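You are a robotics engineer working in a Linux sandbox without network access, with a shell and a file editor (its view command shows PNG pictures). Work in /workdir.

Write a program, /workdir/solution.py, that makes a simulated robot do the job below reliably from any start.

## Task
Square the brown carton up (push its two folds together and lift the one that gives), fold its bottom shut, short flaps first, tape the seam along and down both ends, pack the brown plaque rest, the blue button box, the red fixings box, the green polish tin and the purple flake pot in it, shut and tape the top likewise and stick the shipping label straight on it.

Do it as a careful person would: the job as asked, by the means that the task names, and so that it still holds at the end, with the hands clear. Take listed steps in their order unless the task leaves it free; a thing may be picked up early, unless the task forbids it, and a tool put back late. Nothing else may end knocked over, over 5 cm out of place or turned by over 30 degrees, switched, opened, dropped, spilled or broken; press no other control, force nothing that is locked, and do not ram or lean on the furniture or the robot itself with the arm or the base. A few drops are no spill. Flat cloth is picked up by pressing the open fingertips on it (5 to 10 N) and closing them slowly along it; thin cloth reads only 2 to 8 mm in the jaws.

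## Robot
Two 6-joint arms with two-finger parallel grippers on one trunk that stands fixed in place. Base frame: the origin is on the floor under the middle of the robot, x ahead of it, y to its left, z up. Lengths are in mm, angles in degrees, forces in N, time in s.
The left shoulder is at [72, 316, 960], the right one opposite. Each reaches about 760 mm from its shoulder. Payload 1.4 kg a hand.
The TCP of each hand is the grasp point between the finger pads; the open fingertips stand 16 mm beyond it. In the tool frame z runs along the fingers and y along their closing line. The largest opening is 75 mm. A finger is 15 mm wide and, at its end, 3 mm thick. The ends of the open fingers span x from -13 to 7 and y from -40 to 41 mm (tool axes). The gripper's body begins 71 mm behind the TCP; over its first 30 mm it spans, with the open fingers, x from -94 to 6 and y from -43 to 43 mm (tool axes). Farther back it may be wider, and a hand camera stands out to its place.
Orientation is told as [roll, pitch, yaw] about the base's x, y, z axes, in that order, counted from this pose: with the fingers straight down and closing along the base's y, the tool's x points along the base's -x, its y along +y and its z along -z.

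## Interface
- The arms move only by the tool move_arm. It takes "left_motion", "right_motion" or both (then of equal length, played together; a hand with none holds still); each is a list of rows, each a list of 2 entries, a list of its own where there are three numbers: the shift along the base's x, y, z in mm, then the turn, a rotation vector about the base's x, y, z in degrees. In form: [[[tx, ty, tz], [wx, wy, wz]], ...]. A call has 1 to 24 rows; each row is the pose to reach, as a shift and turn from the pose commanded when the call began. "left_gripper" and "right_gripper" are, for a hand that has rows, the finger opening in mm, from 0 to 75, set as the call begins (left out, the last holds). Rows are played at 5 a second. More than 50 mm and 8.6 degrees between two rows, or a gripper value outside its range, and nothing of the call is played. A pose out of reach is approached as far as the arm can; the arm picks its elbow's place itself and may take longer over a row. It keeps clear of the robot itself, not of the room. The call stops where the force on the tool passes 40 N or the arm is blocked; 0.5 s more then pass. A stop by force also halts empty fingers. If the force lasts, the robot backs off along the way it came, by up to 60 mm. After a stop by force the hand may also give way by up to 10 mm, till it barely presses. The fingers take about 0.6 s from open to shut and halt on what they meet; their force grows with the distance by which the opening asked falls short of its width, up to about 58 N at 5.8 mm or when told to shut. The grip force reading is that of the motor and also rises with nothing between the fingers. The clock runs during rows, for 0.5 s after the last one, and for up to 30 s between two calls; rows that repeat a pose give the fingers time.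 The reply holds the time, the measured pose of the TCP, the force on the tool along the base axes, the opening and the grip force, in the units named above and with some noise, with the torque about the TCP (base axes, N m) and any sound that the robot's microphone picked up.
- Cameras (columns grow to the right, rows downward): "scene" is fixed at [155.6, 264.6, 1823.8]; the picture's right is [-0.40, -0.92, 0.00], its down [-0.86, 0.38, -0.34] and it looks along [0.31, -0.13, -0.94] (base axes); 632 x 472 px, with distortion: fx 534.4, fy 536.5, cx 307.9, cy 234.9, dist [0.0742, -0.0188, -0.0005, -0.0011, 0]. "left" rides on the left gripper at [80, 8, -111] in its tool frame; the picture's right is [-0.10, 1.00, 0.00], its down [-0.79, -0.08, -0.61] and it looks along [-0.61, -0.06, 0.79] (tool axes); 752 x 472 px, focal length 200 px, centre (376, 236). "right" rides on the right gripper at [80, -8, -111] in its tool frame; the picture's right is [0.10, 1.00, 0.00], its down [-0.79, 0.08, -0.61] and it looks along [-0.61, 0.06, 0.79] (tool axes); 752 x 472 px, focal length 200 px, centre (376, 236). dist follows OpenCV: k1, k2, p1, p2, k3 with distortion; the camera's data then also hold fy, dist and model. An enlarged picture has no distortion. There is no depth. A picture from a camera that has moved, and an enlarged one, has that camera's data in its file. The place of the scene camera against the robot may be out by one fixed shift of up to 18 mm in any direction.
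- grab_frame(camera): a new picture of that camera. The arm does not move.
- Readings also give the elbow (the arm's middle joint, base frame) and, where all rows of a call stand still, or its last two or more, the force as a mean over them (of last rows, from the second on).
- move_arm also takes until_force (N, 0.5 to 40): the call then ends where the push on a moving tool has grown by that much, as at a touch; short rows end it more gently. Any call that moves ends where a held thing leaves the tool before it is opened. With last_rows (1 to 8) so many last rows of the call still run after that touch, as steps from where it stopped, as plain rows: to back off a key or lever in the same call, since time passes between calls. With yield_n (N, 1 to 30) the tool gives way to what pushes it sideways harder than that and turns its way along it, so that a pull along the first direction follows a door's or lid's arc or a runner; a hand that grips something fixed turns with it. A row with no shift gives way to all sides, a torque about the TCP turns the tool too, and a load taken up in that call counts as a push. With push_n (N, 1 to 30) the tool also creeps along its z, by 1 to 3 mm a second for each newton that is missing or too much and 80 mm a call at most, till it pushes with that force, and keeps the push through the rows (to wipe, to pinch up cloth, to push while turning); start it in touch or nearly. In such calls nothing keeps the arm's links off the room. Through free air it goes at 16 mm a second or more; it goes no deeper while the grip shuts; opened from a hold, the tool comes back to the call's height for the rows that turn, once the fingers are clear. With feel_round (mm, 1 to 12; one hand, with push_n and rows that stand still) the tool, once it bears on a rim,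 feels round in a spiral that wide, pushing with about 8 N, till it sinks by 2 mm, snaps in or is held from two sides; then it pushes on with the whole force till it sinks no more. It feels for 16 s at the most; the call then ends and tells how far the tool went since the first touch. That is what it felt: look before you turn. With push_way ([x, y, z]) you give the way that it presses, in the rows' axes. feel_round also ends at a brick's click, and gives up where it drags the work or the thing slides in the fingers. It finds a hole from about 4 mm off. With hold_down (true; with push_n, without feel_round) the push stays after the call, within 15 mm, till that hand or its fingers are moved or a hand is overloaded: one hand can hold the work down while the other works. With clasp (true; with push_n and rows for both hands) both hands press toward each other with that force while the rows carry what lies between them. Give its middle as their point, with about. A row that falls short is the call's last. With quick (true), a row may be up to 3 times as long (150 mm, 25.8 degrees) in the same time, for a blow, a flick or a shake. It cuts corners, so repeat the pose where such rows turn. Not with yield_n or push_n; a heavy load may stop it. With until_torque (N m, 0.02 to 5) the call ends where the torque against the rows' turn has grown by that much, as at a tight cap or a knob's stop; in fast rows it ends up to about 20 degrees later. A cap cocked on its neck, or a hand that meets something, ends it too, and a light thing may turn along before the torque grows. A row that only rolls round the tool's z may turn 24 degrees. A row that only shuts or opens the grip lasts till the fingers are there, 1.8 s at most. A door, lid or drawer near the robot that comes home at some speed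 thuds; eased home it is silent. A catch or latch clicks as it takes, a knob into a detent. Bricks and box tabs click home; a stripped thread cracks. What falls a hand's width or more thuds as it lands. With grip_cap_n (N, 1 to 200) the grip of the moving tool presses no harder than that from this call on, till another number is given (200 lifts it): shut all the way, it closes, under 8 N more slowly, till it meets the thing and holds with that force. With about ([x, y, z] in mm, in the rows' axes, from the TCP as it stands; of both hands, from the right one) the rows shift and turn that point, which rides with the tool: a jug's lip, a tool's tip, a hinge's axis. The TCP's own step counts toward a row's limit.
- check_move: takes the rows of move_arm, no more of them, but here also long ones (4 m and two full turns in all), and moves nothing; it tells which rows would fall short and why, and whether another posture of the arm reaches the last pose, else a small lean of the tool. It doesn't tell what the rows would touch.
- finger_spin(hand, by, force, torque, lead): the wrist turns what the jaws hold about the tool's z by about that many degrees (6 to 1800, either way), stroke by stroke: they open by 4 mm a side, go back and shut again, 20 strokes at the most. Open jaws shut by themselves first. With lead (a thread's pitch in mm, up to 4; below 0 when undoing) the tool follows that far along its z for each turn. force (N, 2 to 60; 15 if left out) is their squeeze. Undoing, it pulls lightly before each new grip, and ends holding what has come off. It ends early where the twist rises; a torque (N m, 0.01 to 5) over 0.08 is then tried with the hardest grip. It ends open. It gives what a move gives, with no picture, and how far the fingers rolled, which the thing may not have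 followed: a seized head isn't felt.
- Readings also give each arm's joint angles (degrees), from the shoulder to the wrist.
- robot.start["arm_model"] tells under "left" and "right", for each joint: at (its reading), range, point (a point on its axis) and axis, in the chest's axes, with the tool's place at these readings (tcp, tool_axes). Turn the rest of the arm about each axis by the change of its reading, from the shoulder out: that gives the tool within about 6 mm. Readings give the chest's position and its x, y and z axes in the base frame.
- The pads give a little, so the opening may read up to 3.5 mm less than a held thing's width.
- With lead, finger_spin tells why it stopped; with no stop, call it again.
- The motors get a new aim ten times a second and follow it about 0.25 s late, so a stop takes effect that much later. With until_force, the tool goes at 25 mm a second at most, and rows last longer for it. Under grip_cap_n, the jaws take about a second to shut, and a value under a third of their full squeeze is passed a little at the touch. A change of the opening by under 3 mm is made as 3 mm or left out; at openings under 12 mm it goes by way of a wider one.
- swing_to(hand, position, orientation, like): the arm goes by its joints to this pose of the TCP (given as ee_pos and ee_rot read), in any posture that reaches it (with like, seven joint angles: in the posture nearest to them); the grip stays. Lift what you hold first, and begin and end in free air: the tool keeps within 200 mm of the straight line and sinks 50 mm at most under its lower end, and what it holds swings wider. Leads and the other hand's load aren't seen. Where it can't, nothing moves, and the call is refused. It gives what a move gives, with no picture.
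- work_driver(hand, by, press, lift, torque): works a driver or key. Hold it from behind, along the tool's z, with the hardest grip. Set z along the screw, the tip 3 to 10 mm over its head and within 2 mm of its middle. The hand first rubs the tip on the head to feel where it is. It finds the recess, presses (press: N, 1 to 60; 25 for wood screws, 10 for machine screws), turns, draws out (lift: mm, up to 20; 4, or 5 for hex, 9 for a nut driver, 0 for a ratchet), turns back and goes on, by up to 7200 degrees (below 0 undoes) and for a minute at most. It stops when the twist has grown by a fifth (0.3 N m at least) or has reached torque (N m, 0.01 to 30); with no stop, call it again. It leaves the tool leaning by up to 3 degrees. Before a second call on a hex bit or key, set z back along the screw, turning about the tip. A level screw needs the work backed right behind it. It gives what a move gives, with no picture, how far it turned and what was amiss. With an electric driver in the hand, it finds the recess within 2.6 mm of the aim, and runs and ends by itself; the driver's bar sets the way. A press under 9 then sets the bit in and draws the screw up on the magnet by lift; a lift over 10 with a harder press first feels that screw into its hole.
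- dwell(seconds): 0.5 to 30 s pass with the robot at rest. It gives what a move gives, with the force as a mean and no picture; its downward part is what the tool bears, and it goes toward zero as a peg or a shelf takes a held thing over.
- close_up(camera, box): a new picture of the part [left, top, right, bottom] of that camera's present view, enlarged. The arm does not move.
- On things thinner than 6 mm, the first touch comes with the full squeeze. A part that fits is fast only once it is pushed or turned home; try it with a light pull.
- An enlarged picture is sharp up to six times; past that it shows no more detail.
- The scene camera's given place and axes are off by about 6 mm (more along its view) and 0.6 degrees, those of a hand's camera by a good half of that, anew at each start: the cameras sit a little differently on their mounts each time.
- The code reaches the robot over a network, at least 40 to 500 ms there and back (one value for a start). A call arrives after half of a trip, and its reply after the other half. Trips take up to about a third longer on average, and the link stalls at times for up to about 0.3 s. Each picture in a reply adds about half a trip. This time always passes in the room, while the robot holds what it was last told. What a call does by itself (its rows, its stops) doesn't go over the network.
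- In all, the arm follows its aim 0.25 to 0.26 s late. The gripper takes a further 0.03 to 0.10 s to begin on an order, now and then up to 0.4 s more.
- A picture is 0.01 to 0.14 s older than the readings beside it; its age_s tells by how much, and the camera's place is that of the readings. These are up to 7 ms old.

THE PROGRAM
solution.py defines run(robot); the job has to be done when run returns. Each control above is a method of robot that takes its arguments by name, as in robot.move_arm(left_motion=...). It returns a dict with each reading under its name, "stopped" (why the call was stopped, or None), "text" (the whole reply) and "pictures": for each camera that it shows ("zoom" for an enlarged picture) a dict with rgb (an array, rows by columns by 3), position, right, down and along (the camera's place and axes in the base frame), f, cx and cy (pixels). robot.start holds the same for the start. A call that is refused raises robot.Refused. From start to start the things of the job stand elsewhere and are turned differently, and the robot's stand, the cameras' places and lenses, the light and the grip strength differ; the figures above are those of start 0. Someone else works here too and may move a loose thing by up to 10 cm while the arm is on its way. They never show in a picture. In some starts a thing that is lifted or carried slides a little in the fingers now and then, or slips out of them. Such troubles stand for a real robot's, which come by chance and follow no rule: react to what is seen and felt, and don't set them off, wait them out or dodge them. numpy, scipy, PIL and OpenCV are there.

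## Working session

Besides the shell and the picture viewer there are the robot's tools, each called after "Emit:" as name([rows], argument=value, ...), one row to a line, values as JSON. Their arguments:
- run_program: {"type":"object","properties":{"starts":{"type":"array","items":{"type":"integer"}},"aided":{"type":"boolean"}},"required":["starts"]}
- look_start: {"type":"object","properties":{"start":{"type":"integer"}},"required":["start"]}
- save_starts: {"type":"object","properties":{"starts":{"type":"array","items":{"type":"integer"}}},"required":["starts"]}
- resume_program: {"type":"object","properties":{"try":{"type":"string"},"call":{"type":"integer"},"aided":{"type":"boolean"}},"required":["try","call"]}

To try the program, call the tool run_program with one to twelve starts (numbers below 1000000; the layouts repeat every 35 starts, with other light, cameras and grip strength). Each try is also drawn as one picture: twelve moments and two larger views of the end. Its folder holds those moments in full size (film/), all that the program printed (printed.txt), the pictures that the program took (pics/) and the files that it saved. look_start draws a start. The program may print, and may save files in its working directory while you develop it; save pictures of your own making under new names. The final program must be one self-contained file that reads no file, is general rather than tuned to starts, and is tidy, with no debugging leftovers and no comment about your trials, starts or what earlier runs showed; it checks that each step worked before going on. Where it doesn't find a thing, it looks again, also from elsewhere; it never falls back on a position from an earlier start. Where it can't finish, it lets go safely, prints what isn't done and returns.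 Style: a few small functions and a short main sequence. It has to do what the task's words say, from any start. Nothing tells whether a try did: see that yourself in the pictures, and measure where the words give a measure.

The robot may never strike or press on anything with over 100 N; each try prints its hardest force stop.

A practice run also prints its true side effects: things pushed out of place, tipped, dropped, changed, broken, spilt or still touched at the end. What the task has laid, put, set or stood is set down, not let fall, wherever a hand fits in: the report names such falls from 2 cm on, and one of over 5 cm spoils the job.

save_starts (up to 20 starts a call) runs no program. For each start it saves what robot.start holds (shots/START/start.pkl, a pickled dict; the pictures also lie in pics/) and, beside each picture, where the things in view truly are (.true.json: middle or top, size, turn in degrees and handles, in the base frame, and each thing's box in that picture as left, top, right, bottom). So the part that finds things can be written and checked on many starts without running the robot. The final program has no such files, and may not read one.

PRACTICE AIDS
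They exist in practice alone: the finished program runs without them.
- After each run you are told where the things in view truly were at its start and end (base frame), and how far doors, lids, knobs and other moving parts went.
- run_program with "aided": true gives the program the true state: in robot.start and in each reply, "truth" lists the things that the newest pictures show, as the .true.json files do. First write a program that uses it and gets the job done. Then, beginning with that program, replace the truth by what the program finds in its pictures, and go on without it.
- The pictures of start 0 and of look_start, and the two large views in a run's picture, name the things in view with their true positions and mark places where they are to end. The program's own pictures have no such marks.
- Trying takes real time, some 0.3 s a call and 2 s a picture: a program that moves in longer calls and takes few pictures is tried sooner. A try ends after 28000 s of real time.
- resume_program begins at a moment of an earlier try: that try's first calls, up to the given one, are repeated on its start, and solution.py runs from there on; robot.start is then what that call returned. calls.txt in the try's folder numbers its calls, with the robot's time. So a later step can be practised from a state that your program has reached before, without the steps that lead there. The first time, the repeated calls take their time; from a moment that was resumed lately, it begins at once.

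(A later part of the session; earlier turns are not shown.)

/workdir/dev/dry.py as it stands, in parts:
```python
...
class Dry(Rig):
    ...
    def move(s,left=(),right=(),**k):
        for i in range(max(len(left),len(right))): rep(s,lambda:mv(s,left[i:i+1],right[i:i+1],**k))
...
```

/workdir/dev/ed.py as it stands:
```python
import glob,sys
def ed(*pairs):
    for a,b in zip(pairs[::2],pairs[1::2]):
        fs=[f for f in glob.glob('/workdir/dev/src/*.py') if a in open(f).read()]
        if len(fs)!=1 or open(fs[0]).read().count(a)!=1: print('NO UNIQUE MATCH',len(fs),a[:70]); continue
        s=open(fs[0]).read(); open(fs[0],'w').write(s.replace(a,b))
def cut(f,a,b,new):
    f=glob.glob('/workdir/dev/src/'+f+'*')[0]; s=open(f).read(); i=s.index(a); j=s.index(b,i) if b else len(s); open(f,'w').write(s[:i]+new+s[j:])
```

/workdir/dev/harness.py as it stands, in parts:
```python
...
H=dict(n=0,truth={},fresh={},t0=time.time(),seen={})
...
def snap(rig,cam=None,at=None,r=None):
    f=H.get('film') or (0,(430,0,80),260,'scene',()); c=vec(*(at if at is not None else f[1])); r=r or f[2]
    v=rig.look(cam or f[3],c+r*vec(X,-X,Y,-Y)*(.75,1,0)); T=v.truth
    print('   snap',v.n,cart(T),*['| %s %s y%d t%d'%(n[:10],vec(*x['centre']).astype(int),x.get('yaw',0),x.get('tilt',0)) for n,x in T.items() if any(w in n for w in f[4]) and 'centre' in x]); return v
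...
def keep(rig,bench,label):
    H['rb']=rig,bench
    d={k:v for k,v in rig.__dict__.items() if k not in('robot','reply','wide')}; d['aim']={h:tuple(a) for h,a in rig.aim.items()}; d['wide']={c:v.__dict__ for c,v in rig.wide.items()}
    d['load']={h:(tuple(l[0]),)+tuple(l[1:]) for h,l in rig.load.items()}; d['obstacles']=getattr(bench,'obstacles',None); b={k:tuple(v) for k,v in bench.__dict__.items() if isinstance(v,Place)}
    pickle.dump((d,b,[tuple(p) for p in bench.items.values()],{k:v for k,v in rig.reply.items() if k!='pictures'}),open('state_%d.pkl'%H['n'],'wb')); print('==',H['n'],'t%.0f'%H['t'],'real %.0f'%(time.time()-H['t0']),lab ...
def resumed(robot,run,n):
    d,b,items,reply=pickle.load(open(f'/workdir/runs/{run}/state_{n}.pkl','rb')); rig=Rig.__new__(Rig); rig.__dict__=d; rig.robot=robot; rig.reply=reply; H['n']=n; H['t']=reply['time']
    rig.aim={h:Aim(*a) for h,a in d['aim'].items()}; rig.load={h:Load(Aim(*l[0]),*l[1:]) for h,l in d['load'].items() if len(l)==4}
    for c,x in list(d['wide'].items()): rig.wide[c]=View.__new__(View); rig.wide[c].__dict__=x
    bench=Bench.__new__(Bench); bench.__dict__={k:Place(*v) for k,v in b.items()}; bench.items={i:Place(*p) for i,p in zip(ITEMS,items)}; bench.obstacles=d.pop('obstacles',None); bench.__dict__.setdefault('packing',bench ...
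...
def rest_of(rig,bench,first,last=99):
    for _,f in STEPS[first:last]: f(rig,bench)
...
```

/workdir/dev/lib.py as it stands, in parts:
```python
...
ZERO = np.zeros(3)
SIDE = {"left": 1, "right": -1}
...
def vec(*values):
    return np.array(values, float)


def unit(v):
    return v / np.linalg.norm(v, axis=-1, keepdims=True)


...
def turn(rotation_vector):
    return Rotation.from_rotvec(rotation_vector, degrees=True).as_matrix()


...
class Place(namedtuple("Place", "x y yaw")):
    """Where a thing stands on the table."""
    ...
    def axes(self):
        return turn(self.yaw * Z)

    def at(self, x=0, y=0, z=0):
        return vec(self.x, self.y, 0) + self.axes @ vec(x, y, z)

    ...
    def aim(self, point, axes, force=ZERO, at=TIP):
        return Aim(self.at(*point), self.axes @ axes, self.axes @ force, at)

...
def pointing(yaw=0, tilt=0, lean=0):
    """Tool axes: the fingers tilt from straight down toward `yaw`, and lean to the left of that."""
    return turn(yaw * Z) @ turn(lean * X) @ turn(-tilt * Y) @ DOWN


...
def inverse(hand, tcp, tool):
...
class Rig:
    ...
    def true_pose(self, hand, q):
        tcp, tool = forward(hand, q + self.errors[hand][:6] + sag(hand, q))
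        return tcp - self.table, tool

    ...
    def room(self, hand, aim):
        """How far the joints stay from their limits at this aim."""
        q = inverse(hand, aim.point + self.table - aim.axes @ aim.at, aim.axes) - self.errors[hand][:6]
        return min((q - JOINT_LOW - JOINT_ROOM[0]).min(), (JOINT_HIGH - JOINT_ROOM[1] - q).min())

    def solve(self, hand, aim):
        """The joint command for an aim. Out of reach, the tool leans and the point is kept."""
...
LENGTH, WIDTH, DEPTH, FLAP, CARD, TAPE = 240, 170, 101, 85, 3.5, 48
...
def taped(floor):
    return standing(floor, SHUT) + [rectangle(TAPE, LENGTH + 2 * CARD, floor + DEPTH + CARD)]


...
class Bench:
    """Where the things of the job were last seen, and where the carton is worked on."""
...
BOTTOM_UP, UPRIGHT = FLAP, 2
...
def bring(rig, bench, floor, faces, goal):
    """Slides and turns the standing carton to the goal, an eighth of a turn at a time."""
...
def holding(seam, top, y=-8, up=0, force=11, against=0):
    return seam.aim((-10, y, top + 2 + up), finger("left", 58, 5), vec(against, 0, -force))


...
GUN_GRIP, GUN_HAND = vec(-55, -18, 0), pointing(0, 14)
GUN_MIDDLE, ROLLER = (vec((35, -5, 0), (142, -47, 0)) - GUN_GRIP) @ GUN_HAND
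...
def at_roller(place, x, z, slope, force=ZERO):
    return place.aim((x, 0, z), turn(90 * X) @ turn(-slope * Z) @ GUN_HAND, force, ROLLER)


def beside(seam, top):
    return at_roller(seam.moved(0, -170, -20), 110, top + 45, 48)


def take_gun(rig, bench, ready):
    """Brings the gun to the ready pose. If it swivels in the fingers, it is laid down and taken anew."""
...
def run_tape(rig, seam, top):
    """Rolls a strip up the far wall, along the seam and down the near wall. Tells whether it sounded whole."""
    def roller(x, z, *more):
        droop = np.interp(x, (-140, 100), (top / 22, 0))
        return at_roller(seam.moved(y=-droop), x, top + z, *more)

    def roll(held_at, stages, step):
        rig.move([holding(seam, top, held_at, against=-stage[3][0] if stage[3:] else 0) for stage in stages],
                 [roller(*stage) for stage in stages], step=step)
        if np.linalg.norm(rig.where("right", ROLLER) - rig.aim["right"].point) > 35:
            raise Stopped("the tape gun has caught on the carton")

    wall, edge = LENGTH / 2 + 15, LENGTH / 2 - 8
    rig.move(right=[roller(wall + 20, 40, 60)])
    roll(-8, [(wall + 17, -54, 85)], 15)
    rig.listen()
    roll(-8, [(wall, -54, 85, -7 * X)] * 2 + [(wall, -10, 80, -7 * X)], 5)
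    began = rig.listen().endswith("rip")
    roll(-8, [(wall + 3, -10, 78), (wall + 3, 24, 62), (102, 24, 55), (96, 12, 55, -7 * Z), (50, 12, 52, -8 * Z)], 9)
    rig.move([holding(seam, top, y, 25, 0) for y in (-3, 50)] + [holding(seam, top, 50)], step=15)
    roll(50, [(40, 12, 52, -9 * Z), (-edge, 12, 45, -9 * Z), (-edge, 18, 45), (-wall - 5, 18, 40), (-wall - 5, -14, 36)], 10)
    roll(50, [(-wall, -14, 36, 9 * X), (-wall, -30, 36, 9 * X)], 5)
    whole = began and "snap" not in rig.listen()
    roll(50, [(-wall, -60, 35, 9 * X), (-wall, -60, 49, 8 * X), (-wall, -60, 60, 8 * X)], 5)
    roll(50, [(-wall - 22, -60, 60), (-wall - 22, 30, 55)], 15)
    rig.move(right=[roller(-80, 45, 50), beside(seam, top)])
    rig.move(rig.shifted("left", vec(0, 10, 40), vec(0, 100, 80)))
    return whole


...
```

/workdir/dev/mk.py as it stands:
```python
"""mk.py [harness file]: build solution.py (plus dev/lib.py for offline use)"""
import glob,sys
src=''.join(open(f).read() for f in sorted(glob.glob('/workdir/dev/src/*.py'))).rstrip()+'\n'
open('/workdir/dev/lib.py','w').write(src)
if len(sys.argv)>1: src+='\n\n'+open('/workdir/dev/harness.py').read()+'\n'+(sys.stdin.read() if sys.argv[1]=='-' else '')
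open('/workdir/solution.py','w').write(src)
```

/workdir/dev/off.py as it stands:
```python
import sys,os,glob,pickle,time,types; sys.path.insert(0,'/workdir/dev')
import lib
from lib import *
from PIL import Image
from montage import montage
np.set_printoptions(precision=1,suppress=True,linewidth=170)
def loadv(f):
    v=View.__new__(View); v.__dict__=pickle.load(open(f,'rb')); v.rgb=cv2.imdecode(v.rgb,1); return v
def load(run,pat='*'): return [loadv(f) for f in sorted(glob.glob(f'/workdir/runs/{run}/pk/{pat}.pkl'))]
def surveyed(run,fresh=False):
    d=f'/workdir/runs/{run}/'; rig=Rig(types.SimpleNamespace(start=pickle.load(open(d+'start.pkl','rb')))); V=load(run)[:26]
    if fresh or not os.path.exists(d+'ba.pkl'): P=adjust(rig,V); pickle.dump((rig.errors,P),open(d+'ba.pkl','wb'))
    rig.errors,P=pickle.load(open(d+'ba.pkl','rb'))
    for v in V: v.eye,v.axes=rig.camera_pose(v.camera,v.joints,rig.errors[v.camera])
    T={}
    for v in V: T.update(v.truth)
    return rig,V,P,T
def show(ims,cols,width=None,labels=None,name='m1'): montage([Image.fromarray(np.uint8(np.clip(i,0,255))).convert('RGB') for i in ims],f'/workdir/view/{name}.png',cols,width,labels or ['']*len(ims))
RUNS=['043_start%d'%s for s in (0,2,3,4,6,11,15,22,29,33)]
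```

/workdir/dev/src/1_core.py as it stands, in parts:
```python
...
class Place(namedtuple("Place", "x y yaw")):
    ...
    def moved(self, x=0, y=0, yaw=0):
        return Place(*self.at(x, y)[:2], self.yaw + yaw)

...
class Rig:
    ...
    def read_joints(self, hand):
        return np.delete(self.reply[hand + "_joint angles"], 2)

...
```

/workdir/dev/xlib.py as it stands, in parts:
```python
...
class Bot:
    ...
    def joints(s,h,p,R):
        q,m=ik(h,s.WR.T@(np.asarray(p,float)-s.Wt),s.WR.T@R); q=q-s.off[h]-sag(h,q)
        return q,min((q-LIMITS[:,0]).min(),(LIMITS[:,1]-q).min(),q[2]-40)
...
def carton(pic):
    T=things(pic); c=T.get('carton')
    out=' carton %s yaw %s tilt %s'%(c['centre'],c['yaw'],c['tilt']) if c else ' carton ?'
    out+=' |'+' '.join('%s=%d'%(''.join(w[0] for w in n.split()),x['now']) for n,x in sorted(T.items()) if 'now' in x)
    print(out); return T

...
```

```bash
cd /workdir/dev; cat > /tmp/k.py <<'E'
import sys; sys.path.insert(0,'/workdir/dev')
from lib import *
rig=Rig.__new__(Rig); rig.table=740*Z; rig.errors={'right':np.zeros(12)}; rig.load={}
V=((76,0,0),(85,0,0),(85,10,-3),(85,20,-5),(85,20,0),(85,-8,0))
print(V)
for x,y,yaw in ((448,-45,12),(448,-45,9),(430,-45,12),(430,-45,9),(415,-45,11),(450,-22,11),(430,-22,8)):
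  for top in (190,107):
    out=''
    for slope,roll,head in V:
        seam=Place(x,y,yaw); a=seam.aim((135,0,top-50),turn(head*Z)@turn((90-roll)*X)@turn(-slope*Z)@GUN_HAND,ZERO,ROLLER)
        q=rig.solve('right',a); G=seam.axes.T@rig.true_pose('right',q)[1]@GUN_HAND.T
        p0,p1=G@vec(0,-8,-27),G@vec(-180,13,-27); t=(48-p0[2])/(p1[2]-p0[2]); gap=-(p0+t*(p1-p0))[0]-12
        out+=' | s%2d h%3d r%3d J6 %3d gap%3d'%(np.degrees(np.arccos(G[0,0])),np.degrees(G[0,2]),np.degrees(G[2,2]),q[5],max(gap,25*abs(G[0,2])))
    print(x,y,'%2d'%yaw,top,out)
E
python /tmp/k.py
```

```text
((76, 0, 0), (85, 0, 0), (85, 10, -3), (85, 20, -5), (85, 20, 0), (85, -8, 0))
448 -45 12 190  | s73 h -4 r -1 J6 105 gap  2 | s76 h -5 r -2 J6 112 gap  2 | s76 h -8 r  6 J6 112 gap  3 | s75 h-11 r 14 J6 112 gap  4 | s75 h-11 r 14 J6 112 gap  4 | s76 h -4 r -6 J6 112 gap  1
448 -45 12 107  | s74 h -2 r  0 J6  97 gap  2 | s81 h -6 r -1 J6 112 gap  2 | s81 h -8 r  8 J6 112 gap  3 | s80 h-10 r 16 J6 112 gap  4 | s78 h -8 r 16 J6 109 gap  3 | s80 h -4 r -6 J6 112 gap  2
448 -45  9 190  | s74 h -2 r  0 J6 107 gap  2 | s76 h -3 r -1 J6 112 gap  1 | s76 h -6 r  6 J6 112 gap  2 | s75 h -9 r 15 J6 112 gap  4 | s75 h -8 r 14 J6 112 gap  3 | s77 h -2 r -6 J6 112 gap  0
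448 -45  9 107  | s75 h  0 r  0 J6  99 gap  2 | s81 h -4 r -1 J6 112 gap  1 | s81 h -6 r  8 J6 112 gap  2 | s80 h -7 r 17 J6 112 gap  3 | s79 h -6 r 16 J6 111 gap  3 | s81 h -2 r -6 J6 112 gap  1
430 -45 12 190  | s74 h -2 r  0 J6 100 gap  2 | s79 h -5 r -1 J6 112 gap  2 | s78 h -7 r  7 J6 112 gap  3 | s77 h-10 r 15 J6 112 gap  4 | s77 h -9 r 15 J6 111 gap  4 | s80 h -4 r -6 J6 112 gap  1
430 -45 12 107  | s75 h  0 r  0 J6  92 gap  2 | s82 h -4 r  0 J6 107 gap  1 | s82 h -6 r  8 J6 110 gap  2 | s82 h -8 r 17 J6 112 gap  3 | s79 h -6 r 17 J6 107 gap  2 | s83 h -4 r -5 J6 109 gap  1
430 -45  9 190  | s75 h  0 r  0 J6 102 gap  2 | s80 h -3 r -1 J6 112 gap  1 | s79 h -5 r  7 J6 112 gap  2 | s77 h -7 r 15 J6 112 gap  3 | s77 h -7 r 15 J6 112 gap  3 | s80 h -2 r -6 J6 112 gap  1
430 -45  9 107  | s76 h  0 r  0 J6  99 gap  2 | s83 h -2 r  0 J6 108 gap  1 | s83 h -4 r  9 J6 112 gap  2 | s82 h -6 r 18 J6 112 gap  2 | s80 h -5 r 17 J6 110 gap  2 | s84 h -2 r -5 J6 109 gap  0
415 -45 11 190  | s75 h  0 r  0 J6  97 gap  2 | s82 h -4 r -1 J6 111 gap  1 | s81 h -6 r  8 J6 112 gap  2 | s79 h -8 r 16 J6 112 gap  3 | s78 h -7 r 16 J6 111 gap  3 | s83 h -3 r -6 J6 112 gap  1
415 -45 11 107  | s76 h  0 r  0 J6  94 gap  2 | s83 h -2 r  0 J6 103 gap  1 | s84 h -4 r  9 J6 109 gap  1 | s84 h -6 r 18 J6 112 gap  2 | s81 h -4 r 18 J6 107 gap  1 | s84 h -2 r -5 J6 103 gap  0
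450 -22 11 190  | s73 h -3 r -1 J6 112 gap  2 | s73 h -3 r -1 J6 112 gap  2 | s73 h -6 r  6 J6 112 gap  2 | s72 h -9 r 14 J6 112 gap  4 | s72 h -9 r 13 J6 112 gap  3 | s73 h -1 r -6 J6 112 gap  3
450 -22 11 107  | s75 h -1 r  0 J6 105 gap  2 | s78 h -3 r -1 J6 112 gap  1 | s78 h -5 r  8 J6 112 gap  2 | s77 h -8 r 16 J6 112 gap  3 | s77 h -7 r 16 J6 112 gap  3 | s78 h -1 r -6 J6 112 gap  0
430 -22  8 190  | s75 h  0 r  0 J6 109 gap  2 | s78 h  0 r -1 J6 112 gap  0 | s76 h -3 r  7 J6 112 gap  1 | s74 h -5 r 15 J6 112 gap  2 | s74 h -5 r 15 J6 112 gap  2 | s78 h  1 r -6 J6 112 gap  0
430 -22  8 107  | s76 h  0 r  0 J6 109 gap  2 | s82 h  0 r  0 J6 112 gap  0 | s81 h -2 r  9 J6 112 gap  1 | s79 h -4 r 17 J6 112 gap  1 | s79 h -4 r 17 J6 112 gap  1 | s83 h  0 r -6 J6 112 gap  0
```

```bash
cd /workdir/dev; python - <<'E'
from ed import *
ed('(wall + 17, -54, 85)','(wall + 17, -58, 82)','[(wall, -54, 85, -7 * X)] * 2 + [(wall, -10, 80, -7 * X)]','[(wall, -58, 82, -7 * X)] * 3 + [(wall, -10, 77, -7 * X)]','(wall + 3, -10, 78)','(wall + 3, -10, 75)')
E
python mk.py; grep -n -A8 "^def watching" lib.py; cat > /tmp/k.py <<'E'
import sys; sys.path.insert(0,'/workdir/dev')
from lib import *
import itertools
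rig=Rig.__new__(Rig); rig.table=740*Z; rig.errors={h:np.zeros(12) for h in SIDE}; rig.load={}
for hand,s in SIDE.items():
  R=[]
  eye=vec(80,8*s,-111); F=np.column_stack([vec(-.1*s,1,0),vec(-.79,-.08*s,-.61),vec(-.61,-.06*s,.79)])
  for x,y,z,yaw,tilt,lean in itertools.product((170,190,210),(0,40,80),(50,80,110),(-100,-115,-130),(0,15,30),(40,55,70)):
    sc=9
    for seam,top in ((Place(450,-45,12),190),(Place(450,-45,12),107),(Place(450,-20,9),107),(Place(425,-45,12),190)):
        a=seam.aim((x,s*y,top+z),pointing(s*yaw,tilt,s*lean),ZERO,eye); q=inverse(hand,a.point+740*Z-a.axes@a.at,a.axes)
        if rig.room(hand,a)<2: sc=-1; break
        P=np.array([(0,40,16),(0,-40,16),(-95,45,-60),(-95,-45,-60),(-94,43,-90),(-94,-43,-90),(-44,30,-166),(-44,-30,-166)]); P=((P-eye)@a.axes.T+a.point-seam.at(z=top))@seam.axes
        if np.max([P[:,0]-124,abs(P[:,1])-89,P[:,2]],0).min()<22: sc=-1; break
        T=np.array([seam.at(124,yy,top-zz) for yy in (-55,55) for zz in (0,50)])-a.point; d=T@a.axes@F; u,v=abs(d[:,0]/d[:,2]),d[:,1]/d[:,2]
        if (d[:,2]<0).any() or u.max()>1.8 or v.min()<-1.12 or v.max()>-.15: sc=-1; break
        sc=min(sc,-unit(T.mean(0))@seam.axes[:,0])
    R.append((round(sc,2),x,y,z,yaw,tilt,lean))
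  print(hand,sorted(R)[::-1][:6])
E
python /tmp/k.py | sed 's/np.float64//g'
```

```text
572:def watching(hand, y=0):
573-    return Aim(vec(330, y + 270 * SIDE[hand], 370), pointing(-52 * SIDE[hand], 43))
574-
575-
576-def stand_back(rig, y=0):
577-    rig.swing(rest=1, **{hand: watching(hand, y) for hand in SIDE})
578-
579-
580-# ---------------------------------------------------------------- shapes: lists of (corners, colour)
left [((0.28), 170, 80, 110, -130, 30, 55), ((0.28), 170, 80, 110, -130, 30, 40), (-1, 210, 80, 110, -100, 30, 70), (-1, 210, 80, 110, -100, 30, 55), (-1, 210, 80, 110, -100, 30, 40), (-1, 210, 80, 110, -100, 15, 70)]
right [(-1, 210, 80, 110, -100, 30, 70), (-1, 210, 80, 110, -100, 30, 55), (-1, 210, 80, 110, -100, 30, 40), (-1, 210, 80, 110, -100, 15, 70), (-1, 210, 80, 110, -100, 15, 55), (-1, 210, 80, 110, -100, 15, 40)]
```

```bash
cd /workdir/dev; cat tabs.py; python tabs.py 075
```

```text
"""tabs.py RUNPREFIX: both bottom tabs (far above, near below) when the carton has been turned back"""
from off import *
import re
ims=[];L=[]
for d in sorted(glob.glob(f'/workdir/runs/{sys.argv[1]}_*')):
    t=open(d+'/log.txt').read(); run=d.split('/')[-1]
    m=re.search(r'== \d+ .*stand_upright(?:.|\n)*?== (\d+) .*turn_over',t)
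    if not m: continue
    n=int(m[1]); pl=Place(*pickle.load(open(f'{d}/pk/{n:03d}.fit','rb'))[6]); P=[]
    for k,s in ((n-1,1),(n,-1)):
        v=load(run,'%03d_*'%k)[0]; g=np.array([[pl.at(x,124*s,190+z) for x in np.arange(60,-60,-.75)] for z in np.arange(10,-90,-.75)])
        im=sample(v.rgb,v.pixels(g)).astype(float); im=np.clip((im/np.median(im[30:],(0,1))-1)*200+128,0,255); im[13::13,:6]=255; P.append(im)
    ims.append(np.vstack(P)); L.append(run[9:])
show(ims,min(12,len(ims)),125,L)
```

View /workdir/view/m1.png

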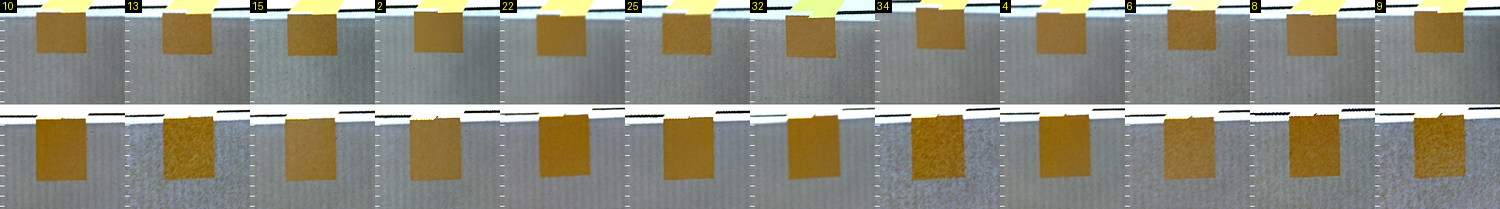

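```bash
cd /workdir/dev; python mk.py - <<'E'
def main(robot):
    rig=Rig(robot); bench=Bench(rig); rest_of(rig,bench,0,3); keep(rig,bench,'stand_upright')
    bring(rig, bench, BOTTOM_UP, taped(BOTTOM_UP), bench.turning); keep(rig,bench,'turn_over')
E
```

```text
(no output)
```

Emit:
run_program(starts=[10,13,15,30], aided=true)

```text
start 10: the program ran to its end; ended at 613 s after 265 calls; force stops 0; side effects: none; picture: runs/077_start10/film.png
truly, at the start (base frame, mm): brown plaque rest middle [594.0, 568.0, 767.0], turned 37.0 degrees; brown carton inside top [418.0, 134.0, 828.0], turned -98.0 degrees; blue button box middle [701.0, 349.0, 769.0], turned 37.0 degrees; red fixings box middle [719.0, 468.0, 770.0], turned 37.0 degrees; green polish tin middle [607.0, 484.0, 766.0], turned 37.0 degrees; purple flake pot middle [633.0, 407.0, 774.0], turned 37.0 degrees; shipping label middle [445.0, -387.0, 830.0], turned -95.0 degrees; brown carton back bottom flap middle [345.0, -27.0, 752.0], turned to 0.0 degrees (shut 90.0, open 0.0); brown carton right bottom flap middle [344.0, -62.0, 745.0], turned to -0.0 degrees (shut 90.0, open 0.0); brown carton front bottom flap middle [370.0, 141.0, 742.0], turned to 0.0 degrees (shut 90.0, open 0.0); brown carton back wall middle [438.0, -40.0, 752.0], turned to 178.0 degrees (shut 90.0, open 0.0); brown carton left bottom flap middle [379.0, 175.0, 749.0], turned to 0.0 degrees (shut 90.0, open 0.0); brown carton right wall middle [433.0, -75.0, 745.0], turned to 2.0 degrees (shut 90.0, open 0.0); brown carton left wall middle [468.0, 162.0, 749.0], turned to 2.0 degrees (shut 90.0, open 0.0); brown carton back top flap middle [531.0, -54.0, 752.0], turned to 0.0 degrees (shut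 90.0, open 0.0); brown carton right top flap middle [522.0, -88.0, 745.0], turned to -0.0 degrees (shut 90.0, open 0.0)
truly, at the end (base frame, mm): brown carton middle [358.0, 96.0, 876.0], turned -92.0 degrees; brown plaque rest middle [594.0, 568.0, 767.0], turned 37.0 degrees; brown carton inside top [445.0, 93.0, 921.0], turned -92.0 degrees; blue button box middle [701.0, 349.0, 769.0], turned 37.0 degrees; red fixings box middle [719.0, 468.0, 770.0], turned 37.0 degrees; green polish tin middle [607.0, 484.0, 766.0], turned 37.0 degrees; purple flake pot middle [633.0, 407.0, 774.0], turned 37.0 degrees; shipping label middle [445.0, -387.0, 830.0], turned -95.0 degrees; brown carton left bottom flap middle [446.0, 168.0, 923.0], turned to 90.0 degrees (shut 90.0, open 0.0); brown carton left wall middle [450.0, 211.0, 876.0], turned to 87.8 degrees (shut 90.0, open 0.0); brown carton front bottom flap middle [401.0, 94.0, 927.0], turned to 90.2 degrees (shut 90.0, open 0.0); brown carton right bottom flap middle [443.0, 11.0, 923.0], turned to 90.0 degrees (shut 90.0, open 0.0); brown carton right wall middle [440.0, -32.0, 876.0], turned to 87.8 degrees (shut 90.0, open 0.0); brown carton back bottom flap middle [488.0, 84.0, 927.0], turned to 90.1 degrees (shut 90.0, open 0.0); brown carton left top flap middle [450.0, 210.0, 787.0], turned to 1.0 degrees (shut 90.0, open 0.0); brown carton back wall middle [531.0, 83.0, 876.0], turned to 92.2 degrees (shut 90.0, open 0.0)
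truly, parts that move: brown carton back bottom flap turns from 90 (shut) to 0 (open) degrees: 0 at the start, -1.4 to 90.3 on the way, 90.1 at the end; brown carton right bottom flap turns from 90 (shut) to 0 (open) degrees: -0 at the start, -0 to 143.7 on the way, 90 at the end; brown carton front bottom flap turns from 90 (shut) to 0 (open) degrees: 0 at the start, -1.3 to 90.3 on the way, 90.2 at the end; brown carton back wall turns from 90 (shut) to 0 (open) degrees: 178 at the start, 45 to 178 on the way, 92.2 at the end; brown carton left bottom flap turns from 90 (shut) to 0 (open) degrees: 0 at the start, 0 to 145.5 on the way, 90 at the end; brown carton right wall turns from 90 (shut) to 0 (open) degrees: 2 at the start, 2 to 135 on the way, 87.8 at the end; brown carton left wall turns from 90 (shut) to 0 (open) degrees: 2 at the start, 2 to 117.8 on the way, 87.8 at the end; brown carton back top flap turns from 90 (shut) to 0 (open) degrees: 0 at the start, -0.6 to 4.6 on the way, 0.9 at the end

start 13: the program ran to its end; ended at 500 s after 238 calls; force stops 1, the hardest at 40 N; side effects: none; picture: runs/077_start13/film.png
truly, at the start (base frame, mm): brown carton middle [386.0, 9.0, 742.0], turned -91.0 degrees; brown plaque rest middle [408.0, 269.0, 767.0], turned 93.0 degrees; brown carton inside top [341.0, 10.0, 828.0], turned -91.0 degrees; blue button box middle [650.0, 236.0, 769.0], turned 93.0 degrees; red fixings box middle [561.0, 317.0, 770.0], turned 93.0 degrees; green polish tin middle [485.0, 233.0, 766.0], turned 93.0 degrees; purple flake pot middle [563.0, 212.0, 774.0], turned 93.0 degrees; shipping label middle [406.0, -495.0, 830.0], turned -89.0 degrees; label feeder middle [432.0, -495.0,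 792.0], turned -89.0 degrees; packing board middle [450.0, -423.0, 747.0], turned -89.0 degrees; red tape gun middle [448.0, -337.0, 784.0], turned 1.0 degrees; brown carton right bottom flap middle [291.0, -193.0, 745.0], turned to -0.0 degrees (shut 90.0, open 0.0); brown carton back bottom flap middle [288.0, -158.0, 752.0], turned to 0.0 degrees (shut 90.0, open 0.0); brown carton back wall middle [382.0, -160.0, 752.0], turned to 178.0 degrees (shut 90.0, open 0.0); brown carton back top flap middle [476.0, -162.0, 752.0], turned to 0.0 degrees (shut 90.0, open 0.0)
truly, at the end (base frame, mm): brown carton middle [337.0, -15.0, 876.0], turned -93.0 degrees; brown plaque rest middle [408.0, 269.0, 767.0], turned 93.0 degrees; brown carton inside top [424.0, -20.0, 921.0], turned -93.0 degrees; blue button box middle [650.0, 236.0, 769.0], turned 93.0 degrees; red fixings box middle [561.0, 317.0, 770.0], turned 93.0 degrees; green polish tin middle [485.0, 233.0, 766.0], turned 93.0 degrees; purple flake pot middle [563.0, 212.0, 774.0], turned 93.0 degrees; shipping label middle [406.0, -495.0, 830.0], turned -89.0 degrees; brown carton left bottom flap middle [430.0, 62.0, 923.0], turned to 90.0 degrees (shut 90.0, open 0.0); brown carton left wall middle [431.0, 105.0, 876.0], turned to 92.1 degrees (shut 90.0, open 0.0); brown carton front bottom flap middle [380.0, -17.0, 927.0], turned to 90.3 degrees (shut 90.0, open 0.0); brown carton right bottom flap middle [418.0, -95.0, 923.0], turned to 90.0 degrees (shut 90.0, open 0.0); brown carton right wall middle [417.0, -138.0, 876.0], turned to 92.1 degrees (shut 90.0, open 0.0); brown carton back bottom flap middle [467.0, -16.0, 927.0], turned to 90.1 degrees (shut 90.0, open 0.0); brown carton left top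 flap middle [431.0, 105.0, 787.0], turned to -0.0 degrees (shut 90.0, open 0.0); red tape gun middle [451.0, -338.0, 784.0], turned -2.0 degrees
truly, parts that move: brown carton right bottom flap turns from 90 (shut) to 0 (open) degrees: -0 at the start, -0 to 144.3 on the way, 90 at the end; brown carton back bottom flap turns from 90 (shut) to 0 (open) degrees: 0 at the start, -1.5 to 90.4 on the way, 90.1 at the end; brown carton back wall turns from 90 (shut) to 0 (open) degrees: 178 at the start, 45 to 178 on the way, 87.9 at the end; brown carton back top flap turns from 90 (shut) to 0 (open) degrees: 0 at the start, -0.4 to 2.7 on the way, 1.1 at the end; brown carton left top flap turns from 90 (shut) to 0 (open) degrees: 0 at the start, 0 to 0 on the way, -0 at the end; brown carton right top flap turns from 90 (shut) to 0 (open) degrees: -0 at the start, -0 to -0 on the way, -0 at the end; brown carton left wall turns from 90 (shut) to 0 (open) degrees: 2 at the start, 2 to 118.8 on the way, 92.1 at the end; brown carton right wall turns from 90 (shut) to 0 (open) degrees: 2 at the start, 2 to 135 on the way, 92.1 at the end

start 15: the program ran to its end; ended at 393 s after 169 calls; force stops 0; side effects: none; picture: runs/077_start15/film.png
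truly, at the start (base frame, mm): brown carton middle [314.0, 56.0, 742.0], turned -90.0 degrees; brown plaque rest middle [645.0, 355.0, 767.0], turned -86.0 degrees; brown carton inside top [270.0, 56.0, 828.0], turned -90.0 degrees; blue button box middle [403.0, 382.0, 769.0], turned -86.0 degrees; red fixings box middle [494.0, 303.0, 770.0], turned -86.0 degrees; green polish tin middle [567.0, 389.0, 766.0], turned -86.0 degrees; purple flake pot middle [489.0, 408.0, 774.0], turned -86.0 degrees; shipping label middle [294.0, -481.0, 830.0], turned -89.0 degrees; brown carton back wall middle [313.0, -114.0, 752.0], turned to 178.0 degrees (shut 90.0, open 0.0); brown carton back bottom flap middle [220.0, -114.0, 752.0], turned to 0.0 degrees (shut 90.0, open 0.0); brown carton front bottom flap middle [221.0, 56.0, 742.0], turned to 0.0 degrees (shut 90.0, open 0.0); brown carton left wall middle [315.0, 91.0, 749.0], turned to 2.0 degrees (shut 90.0, open 0.0); brown carton left bottom flap middle [225.0, 91.0, 749.0], turned to 0.0 degrees (shut 90.0, open 0.0); brown carton right wall middle [313.0, -149.0, 745.0], turned to 2.0 degrees (shut 90.0, open 0.0); brown carton back top flap middle [407.0, -115.0, 752.0], turned to 0.0 degrees (shut 90.0, open 0.0); brown carton front top flap middle [408.0, 55.0, 742.0], turned to 0.0 degrees (shut 90.0, open 0.0)
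truly, at the end (base frame, mm): brown carton middle [334.0, -3.0, 876.0], turned -87.0 degrees; brown plaque rest middle [645.0, 355.0, 767.0], turned -86.0 degrees; brown carton inside top [420.0, 1.0, 921.0], turned -87.0 degrees; blue button box middle [403.0, 382.0, 769.0], turned -86.0 degrees; red fixings box middle [494.0, 303.0, 770.0], turned -86.0 degrees; green polish tin middle [567.0, 389.0, 766.0], turned -86.0 degrees; purple flake pot middle [489.0, 408.0, 774.0], turned -86.0 degrees; shipping label middle [294.0, -481.0, 830.0], turned -89.0 degrees; brown carton left bottom flap middle [416.0, 79.0, 923.0], turned to 90.0 degrees (shut 90.0, open 0.0); brown carton right bottom flap middle [425.0, -79.0, 923.0], turned to 90.0 degrees (shut 90.0, open 0.0); brown carton left wall middle [414.0, 122.0, 876.0], turned to 89.3 degrees (shut 90.0, open 0.0); brown carton right wall middle [427.0, -122.0, 876.0], turned to 89.3 degrees (shut 90.0, open 0.0); brown carton front bottom flap middle [377.0, -1.0, 927.0], turned to 90.3 degrees (shut 90.0, open 0.0); red tape gun middle [336.0, -324.0, 784.0], turned -1.0 degrees; brown carton back bottom flap middle [464.0, 1.0, 927.0], turned to 90.2 degrees (shut 90.0, open 0.0); brown carton left top flap middle [414.0, 121.0, 787.0], turned to 0.7 degrees (shut 90.0, open 0.0)
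truly, parts that move: brown carton back wall turns from 90 (shut) to 0 (open) degrees: 178 at the start, 45 to 178 on the way, 90.7 at the end; brown carton back bottom flap turns from 90 (shut) to 0 (open) degrees: 0 at the start, -1.5 to 90.3 on the way, 90.2 at the end; brown carton front bottom flap turns from 90 (shut) to 0 (open) degrees: 0 at the start, -1.4 to 90.3 on the way, 90.3 at the end; brown carton left wall turns from 90 (shut) to 0 (open) degrees: 2 at the start, 2 to 119.8 on the way, 89.3 at the end; brown carton left bottom flap turns from 90 (shut) to 0 (open) degrees: 0 at the start, 0 to 144.2 on the way, 90 at the end; brown carton right wall turns from 90 (shut) to 0 (open) degrees: 2 at the start, 2 to 135 on the way, 89.3 at the end; brown carton back top flap turns from 90 (shut) to 0 (open) degrees: 0 at the start, -0.5 to 1.5 on the way, 0.3 at the end; brown carton front top flap turns from 90 (shut) to 0 (open) degrees: 0 at the start, -3.2 to 1.7 on the way, 1.7 at the end

start 30: the program ran to its end; ended at 373 s after 177 calls; force stops 0; side effects: none; picture: runs/077_start30/film.png
truly, at the start (base frame, mm): brown plaque rest middle [627.0, 360.0, 767.0], turned -135.0 degrees; brown carton inside top [371.0, 133.0, 828.0], turned -101.0 degrees; blue button box middle [489.0, 561.0, 769.0], turned -135.0 degrees; red fixings box middle [489.0, 441.0, 770.0], turned -135.0 degrees; green polish tin middle [602.0, 441.0, 766.0], turned -135.0 degrees; purple flake pot middle [565.0, 513.0, 774.0], turned -135.0 degrees; shipping label middle [393.0, -410.0, 830.0], turned -91.0 degrees; label feeder middle [419.0, -410.0, 792.0], turned -91.0 degrees; packing board middle [439.0, -338.0, 747.0],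 turned -91.0 degrees; red tape gun middle [439.0, -253.0, 784.0], turned -1.0 degrees; brown carton right wall middle [375.0, -77.0, 745.0], turned to 2.0 degrees (shut 90.0, open 0.0); brown carton right bottom flap middle [287.0, -60.0, 745.0], turned to -0.0 degrees (shut 90.0, open 0.0); brown carton right top flap middle [464.0, -95.0, 745.0], turned to -0.0 degrees (shut 90.0, open 0.0); brown carton back wall middle [382.0, -43.0, 752.0], turned to 178.0 degrees (shut 90.0, open 0.0); brown carton back bottom flap middle [290.0, -25.0, 752.0], turned to 0.0 degrees (shut 90.0, open 0.0); brown carton back top flap middle [474.0, -61.0, 752.0], turned to 0.0 degrees (shut 90.0, open 0.0)
truly, at the end (base frame, mm): brown carton middle [329.0, 69.0, 876.0], turned -90.0 degrees; brown plaque rest middle [627.0, 360.0, 767.0], turned -135.0 degrees; brown carton inside top [416.0, 69.0, 921.0], turned -90.0 degrees; blue button box middle [489.0, 561.0, 769.0], turned -135.0 degrees; red fixings box middle [489.0, 441.0, 770.0], turned -135.0 degrees; green polish tin middle [602.0, 441.0, 766.0], turned -135.0 degrees; purple flake pot middle [565.0, 513.0, 774.0], turned -135.0 degrees; shipping label middle [393.0, -410.0, 830.0], turned -91.0 degrees; brown carton left bottom flap middle [416.0, 146.0, 923.0], turned to 90.0 degrees (shut 90.0, open 0.0); brown carton left wall middle [416.0, 190.0, 876.0], turned to 89.2 degrees (shut 90.0, open 0.0); brown carton front bottom flap middle [373.0, 69.0, 927.0], turned to 90.3 degrees (shut 90.0, open 0.0); brown carton right bottom flap middle [417.0, -11.0, 923.0], turned to 90.0 degrees (shut 90.0, open 0.0); brown carton right wall middle [417.0, -54.0, 876.0], turned to 89.2 degrees (shut 90.0, open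 0.0); brown carton back bottom flap middle [460.0, 67.0, 927.0], turned to 90.2 degrees (shut 90.0, open 0.0); red tape gun middle [438.0, -256.0, 784.0], turned -2.0 degrees; brown carton left top flap middle [416.0, 190.0, 787.0], turned to -0.0 degrees (shut 90.0, open 0.0)
truly, parts that move: brown carton right wall turns from 90 (shut) to 0 (open) degrees: 2 at the start, 2 to 135 on the way, 89.2 at the end; brown carton right bottom flap turns from 90 (shut) to 0 (open) degrees: -0 at the start, -0 to 145 on the way, 90 at the end; brown carton right top flap turns from 90 (shut) to 0 (open) degrees: -0 at the start, -0 to -0 on the way, 0 at the end; brown carton back wall turns from 90 (shut) to 0 (open) degrees: 178 at the start, 45 to 178 on the way, 90.8 at the end; brown carton back bottom flap turns from 90 (shut) to 0 (open) degrees: 0 at the start, 0 to 90.3 on the way, 90.2 at the end; brown carton back top flap turns from 90 (shut) to 0 (open) degrees: 0 at the start, -0.7 to 1.6 on the way, 1.1 at the end; brown carton left wall turns from 90 (shut) to 0 (open) degrees: 2 at the start, 2 to 135 on the way, 89.2 at the end; brown carton left top flap turns from 90 (shut) to 0 (open) degrees: 0 at the start, 0 to 0 on the way, -0 at the end
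```

```bash
cd /workdir; ./L 'EXC|Giving|Backing|leant|thud' | cut -c1-160; ./T 077 | cut -c1-130; ./R 077; cd dev; python tabs.py 077
```

```text
## 077_start10
## 077_start13
Backing off: stopped in row 5 (left hand): the force on the tool passed its limit at 40 N (the readings are from after the stop); the commanded pose is now the 
## 077_start15
## 077_start30
20:58:12
10 129: - - r rS r r - r rS - - - | 161  90 [450.9 -26.8 -81.2] 0.90  true [464 -48 876] yaw -174  bb90 fb90 lb90 rb90 rw87
10 170: - - r rS - r - r rS - - - | 202  90 [451.3 -28.7 -80.9] 0.82  true [464 -50 876] yaw -174  bb90 bt1 fb90 lb90 rb90 rw87
10 211: - - r r - r - r rS - - - | 243  90 [451.7 -32.4 -80. ] 0.85  true [465 -54 876] yaw -173  bb90 bt1 fb90 lb90 rb90 rw87
13 148: - - r rS - S - r S - - - | 180  78 [453.2 -50.3 -77.5] 0.82  true [455 -50 876] yaw -170  bb78 fb78 lb90 rb90 rw92
13 189: - - r r - r - r rS - - - | 223  90 [453.2 -51.8 -78. ] 0.88  true [455 -52 876] yaw -170  bb90 fb90 lb90 rb90 rw92
15 122: - - r r - r - r rS - - - | 154  90 [438.8 -48.7 -79.4] 0.69  true [445 -43 876] yaw -168  bb90 fb90 lb90 rb90 rw89
30 130: - - r r - r - r rS - - - | 162  90 [449.6 -45.  -79.5] 1.06  true [456 -32 876] yaw -167  bb90 fb90 lb90 rb90 rw89
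 10  -2, -5,  4|  1,  1, -5| 10,  3, -1| -8, -2, 19| -7, -3, -7|  5, -5,  4|  6,  4, 14|  2,  1,  3
 10  -2, -6,  3|  2, -1, -7| 11,  3,  1| -6, -2, 18| -8, -1, -9|  4, -5,  4|  4,  6, 17| -4,  0,  0
 10  -3, -4,  3|  1,  3, -1|  9,  4, -2| -7,  0, 19| -8, -1, -7|  6, -4,  6|  6,  1, 14| -1,  2,  3
 13   0, -2,  7|  0,  1, -6| 26, -2,  1| -4, -2, 22| -4, -2, -4|  4, -5,  5|  9,  5, 17|  1, -2, -1
 13   1, -2,  7|  2,  2, -5| 13,  3,  0| -4, -2, 21| -5, -2, -5|  5, -5,  6|  4,  5, 16|  0, -2, -1
 15   0, -2,  7| -1,  3,  1| 12,  2, -3| -1, -6, 21| -4, -6, -9|  4, -4,  6|  8,  8, 20|  3, -1,  1
 30  -1, -2,  7|  5,  0,  1| 12,  2, -2| -4, -3, 20| -2, -6, -5|  8, -7,  7|  8,  0, 14|  3, -3,  0
```

View /workdir/view/m1.png

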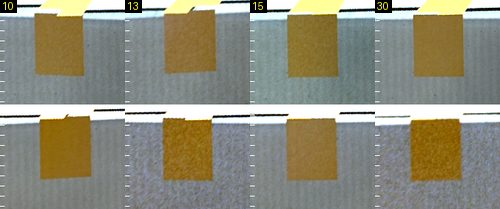

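```bash
cd /workdir; for a in "10 142 145" "10 183 186" "10 224 227" "13 161 166" "15 135 138" "30 143 146"; do set -- $a; echo "# $1"; ./G 077_start$1 $2 $3 230 | sed 's/run_tape:[0-9]* //; s/ w[0-9]*//g'; done; n=$(grep -B3 "Backing off" runs/077_start13/log.txt | grep -o "^ *\. [0-9]*" | tail -1 | awk '{print $2}'); ./G 077_start13 $((n-3)) $((n)) 210; cd dev; python ro.py 077 all
```

```text
# 10
 . 142 t326 l [435 -36 183] e[-2 -3 -9] F[0 3 15] r [595 -10 136] e[-2 -5 4] F[-8 0 -5]
 NOTE 143 ['heard: rip']
 . 143 t330 l [441 -29 184] e[4 4 -8] F[-5 -2 14] r [581 -6 175] e[1 1 -5] F[10 1 -4]
 NOTE 144 ['heard: snap, rip']
 . 144 t335 l [436 -35 183] e[-2 -2 -9] F[0 2 16] r [506 -17 201] e[10 3 -1] F[3 0 6]
 NOTE 145 ['heard: rip']
 . 145 t338 l [424 22 184] e[-6 -3 -8] F[1 3 17]
# 10
 . 183 t425 l [438 -38 183] e[0 -1 -9] F[2 4 14] r [595 -12 135] e[-2 -6 3] F[1 -1 -3]
 NOTE 184 ['heard: rip']
 . 184 t429 l [443 -32 184] e[5 5 -8] F[-6 0 14] r [582 -10 173] e[2 -1 -7] F[14 1 -4]
 NOTE 185 ['heard: snap, rip, rip']
 . 185 t434 l [438 -39 183] e[-1 -2 -9] F[4 2 15] r [508 -19 203] e[11 3 1] F[3 0 6]
 . 186 t436 l [424 21 184] e[-6 1 -8] F[0 4 16]
# 10
 . 224 t524 l [437 -45 182] e[-3 -1 -10] F[-1 4 16] r [597 -17 135] e[-3 -4 3] F[3 -1 -4]
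 NOTE 225 ['heard: rip, rip']
 . 225 t528 l [441 -40 183] e[1 4 -9] F[-8 3 14] r [584 -13 179] e[1 3 -1] F[3 2 -5]
 NOTE 226 ['heard: rip, rip']
 . 226 t532 l [437 -46 183] e[-3 -2 -9] F[0 4 16] r [508 -25 200] e[9 4 -2] F[3 -1 6]
 . 227 t535 l [426 14 183] e[-6 0 -9] F[0 4 17]
# 13
 . 161 t335 l [440 -59 183] e[2 -2 -9] F[3 2 15] r [596 -24 139] e[0 -2 7] F[-1 0 -4]
 NOTE 162 ['heard: rip']
 . 162 t339 l [445 -53 184] e[7 5 -8] F[-4 -1 13] r [580 -24 174] e[0 1 -6] F[7 1 -5]
 NOTE 163 ['heard: snap, rip, rip']
 . 163 t344 l [440 -59 182] e[2 -2 -10] F[2 4 14] r [522 -43 203] e[26 -2 1] F[6 -1 5]
 . 164 t346 l [425 1 184] e[-3 2 -8] F[-1 4 17]
 NOTE 165 ['heard: snap']
 . 165 t352 l [425 0 184] e[-3 1 -8] F[-1 2 15] r [306 -82 198] e[-4 -2 22] F[2 -1 -3]
 . 166 t353 l [425 0 184] e[-3 1 -8] F[0 2 15] r [306 -82 172] e[-4 -2 -4] F[3 0 -3]
# 15
 . 135 t315 l [429 -60 183] e[0 -2 -9] F[0 1 14] r [586 -22 139] e[0 -2 7] F[0 0 -3]
 NOTE 136 ['heard: rip, rip']
 . 136 t320 l [434 -54 183] e[5 3 -9] F[-7 -2 14] r [569 -20 181] e[-1 3 1] F[1 2 -6]
 NOTE 137 ['heard: rip']
 . 137 t324 l [429 -60 183] e[0 -2 -9] F[2 3 15] r [499 -38 199] e[12 2 -3] F[4 0 6]
 . 138 t326 l [414 -1 184] e[-5 -1 -8] F[-1 3 16]
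# 30
 . 143 t302 l [439 -56 182] e[-2 -2 -10] F[-1 2 15] r [597 -19 139] e[-1 -2 7] F[-4 -1 -4]
 NOTE 144 ['heard: rip, rip']
 . 144 t306 l [444 -51 184] e[3 3 -8] F[-8 -3 13] r [587 -19 181] e[5 0 1] F[5 2 -4]
 NOTE 145 ['heard: rip']
 . 145 t310 l [439 -56 183] e[-2 -2 -9] F[2 3 14] r [510 -35 200] e[12 2 -2] F[4 0 5]
 . 146 t313 l [424 1 183] e[-6 -2 -9] F[0 2 16]
SEE 58 t93 carton 2 [353.7 31.4 -1.3] off [19.7 -6.3 -1.3] s0.89 cpu1 true [354 -54 747] yaw -93 tilt 0 rw2
 . 59 t98 prise:882 l [352 166 32] e[-5 2 1] F[0 0 1] w0 r [342 -273 34] e[-5 1 4] F[0 0 0] w0
 . 60 t100 prise:883 l [353 165 0] e[-3 0 10] F[1 10 23] w0 r [342 -273 -1] e[-5 1 10] F[0 0 28] w0
 NOTE 61 ['stopped in row 5 (left hand): the force on the tool passed its limit at 40 N (the readings are from after the stop); the commanded pose is now the measured one']
 . 61 t102 prise:885 l [355 156 3] e[-2 3 3] F[2 0 0] w0 r [344 -269 1] e[-3 -6 -1] F[0 0 0] w0
Backing off: stopped in row 5 (left hand): the force on the tool passed its limit at 40 N (the readings are from after the stop); the commanded pose is now the measured one
077_start10 
077_start13 
077_start15 
077_start30 
```

```bash
cd /workdir/dev; python mk.py - <<'E'
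def main(robot):
    rig,bench=resumed(robot,'077_start10',129); seam,top=bench.carton.moved(yaw=90),BOTTOM_UP+DEPTH+4
    take_gun(rig,bench,beside(seam,top)); snap(rig)
    def roller(x,z,*more): return at_roller(seam,x,top+z,*more)
    def roll(held_at,stages,step,**k):
        rig.move([holding(seam, top, held_at, against=-stage[3][0] if stage[3:] else 0) for stage in stages],[roller(*stage) for stage in stages], step=step,**k)
        print('   q',rig.read_joints('right'),rig.joints['right']-rig.read_joints('right'))
    wall=135
    rig.move(right=[roller(wall+20,40,60)]); roll(-8,[(wall+17,-58,82)],15); H['gun']=1
    roll(-8,[(wall,-58,82,-7*X)]*3,5); snap(rig,'left',seam.at(124,0,top+30),90); snap(rig,'right',seam.at(130,0,top-20),70)
    for z in (-42,-26,-10): roll(-8,[(wall,z,np.interp(z,(-58,-10),(82,77)),-7*X)],5)
    snap(rig,'left',seam.at(124,0,top+30),90); snap(rig,'right',seam.at(130,0,top-20),70)
    roll(-8,[(wall+3,-10,75),(wall+3,5,70)],9); roll(-8,[(wall+3,15,65)],9); roll(-8,[(wall+3,24,62)],9); roll(-8,[(102,24,55)],9); roll(-8,[(96,12,55,-7*Z)],9)
E
```

```text
(no output)
```

Emit:
resume_program(try="077_start10", call=129, aided=true)

```text
start 10: the program ran to its end; ended at 343 s after 36 calls; force stops 0; side effects: pk gun is still touched; carton back bottom is still touched; picture: runs/078_start10/film.png
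truly, at the start (base frame, mm): brown plaque rest middle [594.0, 568.0, 767.0], turned 37.0 degrees; brown carton inside top [418.0, 134.0, 828.0], turned -98.0 degrees; blue button box middle [701.0, 349.0, 769.0], turned 37.0 degrees; red fixings box middle [719.0, 468.0, 770.0], turned 37.0 degrees; green polish tin middle [607.0, 484.0, 766.0], turned 37.0 degrees; purple flake pot middle [633.0, 407.0, 774.0], turned 37.0 degrees; shipping label middle [445.0, -387.0, 830.0], turned -95.0 degrees; brown carton back bottom flap middle [345.0, -27.0, 752.0], turned to 0.0 degrees (shut 90.0, open 0.0); brown carton right bottom flap middle [344.0, -62.0, 745.0], turned to -0.0 degrees (shut 90.0, open 0.0); brown carton front bottom flap middle [370.0, 141.0, 742.0], turned to 0.0 degrees (shut 90.0, open 0.0); brown carton back wall middle [438.0, -40.0, 752.0], turned to 178.0 degrees (shut 90.0, open 0.0); brown carton left bottom flap middle [379.0, 175.0, 749.0], turned to 0.0 degrees (shut 90.0, open 0.0); brown carton right wall middle [433.0, -75.0, 745.0], turned to 2.0 degrees (shut 90.0, open 0.0); brown carton left wall middle [468.0, 162.0, 749.0], turned to 2.0 degrees (shut 90.0, open 0.0); brown carton back top flap middle [531.0, -54.0, 752.0], turned to 0.0 degrees (shut 90.0, open 0.0); brown carton right top flap middle [522.0, -88.0, 745.0], turned to -0.0 degrees (shut 90.0, open 0.0)
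truly, at the end (base frame, mm): brown carton middle [459.0, 40.0, 876.0], turned -175.0 degrees; brown plaque rest middle [594.0, 568.0, 767.0], turned 37.0 degrees; brown carton inside top [466.0, -47.0, 921.0], turned -175.0 degrees; blue button box middle [701.0, 349.0, 769.0], turned 37.0 degrees; red fixings box middle [719.0, 468.0, 770.0], turned 37.0 degrees; green polish tin middle [607.0, 484.0, 766.0], turned 37.0 degrees; purple flake pot middle [633.0, 407.0, 774.0], turned 37.0 degrees; shipping label middle [445.0, -387.0, 830.0], turned -95.0 degrees; brown carton front bottom flap middle [462.0, -3.0, 927.0], turned to 90.1 degrees (shut 90.0, open 0.0); brown carton back bottom flap middle [463.0, -91.0, 927.0], turned to 90.3 degrees (shut 90.0, open 0.0); brown carton right bottom flap middle [384.0, -55.0, 923.0], turned to 90.0 degrees (shut 90.0, open 0.0); red tape gun middle [514.0, -42.0, 1084.0], turned 7.0 degrees; brown carton left bottom flap middle [541.0, -39.0, 923.0], turned to 90.2 degrees (shut 90.0, open 0.0); brown carton back wall middle [467.0, -134.0, 876.0], turned to 92.3 degrees (shut 90.0, open 0.0); brown carton right wall middle [341.0, -57.0, 876.0], turned to 87.7 degrees (shut 90.0, open 0.0); brown carton left wall middle [584.0, -37.0, 876.0], turned to 87.7 degrees (shut 90.0, open 0.0)
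truly, parts that move: brown carton back bottom flap turns from 90 (shut) to 0 (open) degrees: 0 at the start, -1.5 to 90.3 on the way, 90.3 at the end; brown carton right bottom flap turns from 90 (shut) to 0 (open) degrees: -0 at the start, -0 to 143.7 on the way, 90 at the end; brown carton front bottom flap turns from 90 (shut) to 0 (open) degrees: 0 at the start, -1.3 to 90.3 on the way, 90.1 at the end; brown carton back wall turns from 90 (shut) to 0 (open) degrees: 178 at the start, 45 to 178 on the way, 92.3 at the end; brown carton left bottom flap turns from 90 (shut) to 0 (open) degrees: 0 at the start, 0 to 145.5 on the way, 90.2 at the end; brown carton right wall turns from 90 (shut) to 0 (open) degrees: 2 at the start, 2 to 135 on the way, 87.7 at the end; brown carton left wall turns from 90 (shut) to 0 (open) degrees: 2 at the start, 2 to 135 on the way, 87.7 at the end; brown carton back top flap turns from 90 (shut) to 0 (open) degrees: 0 at the start, -0.6 to 1.5 on the way, 0.5 at the end
```

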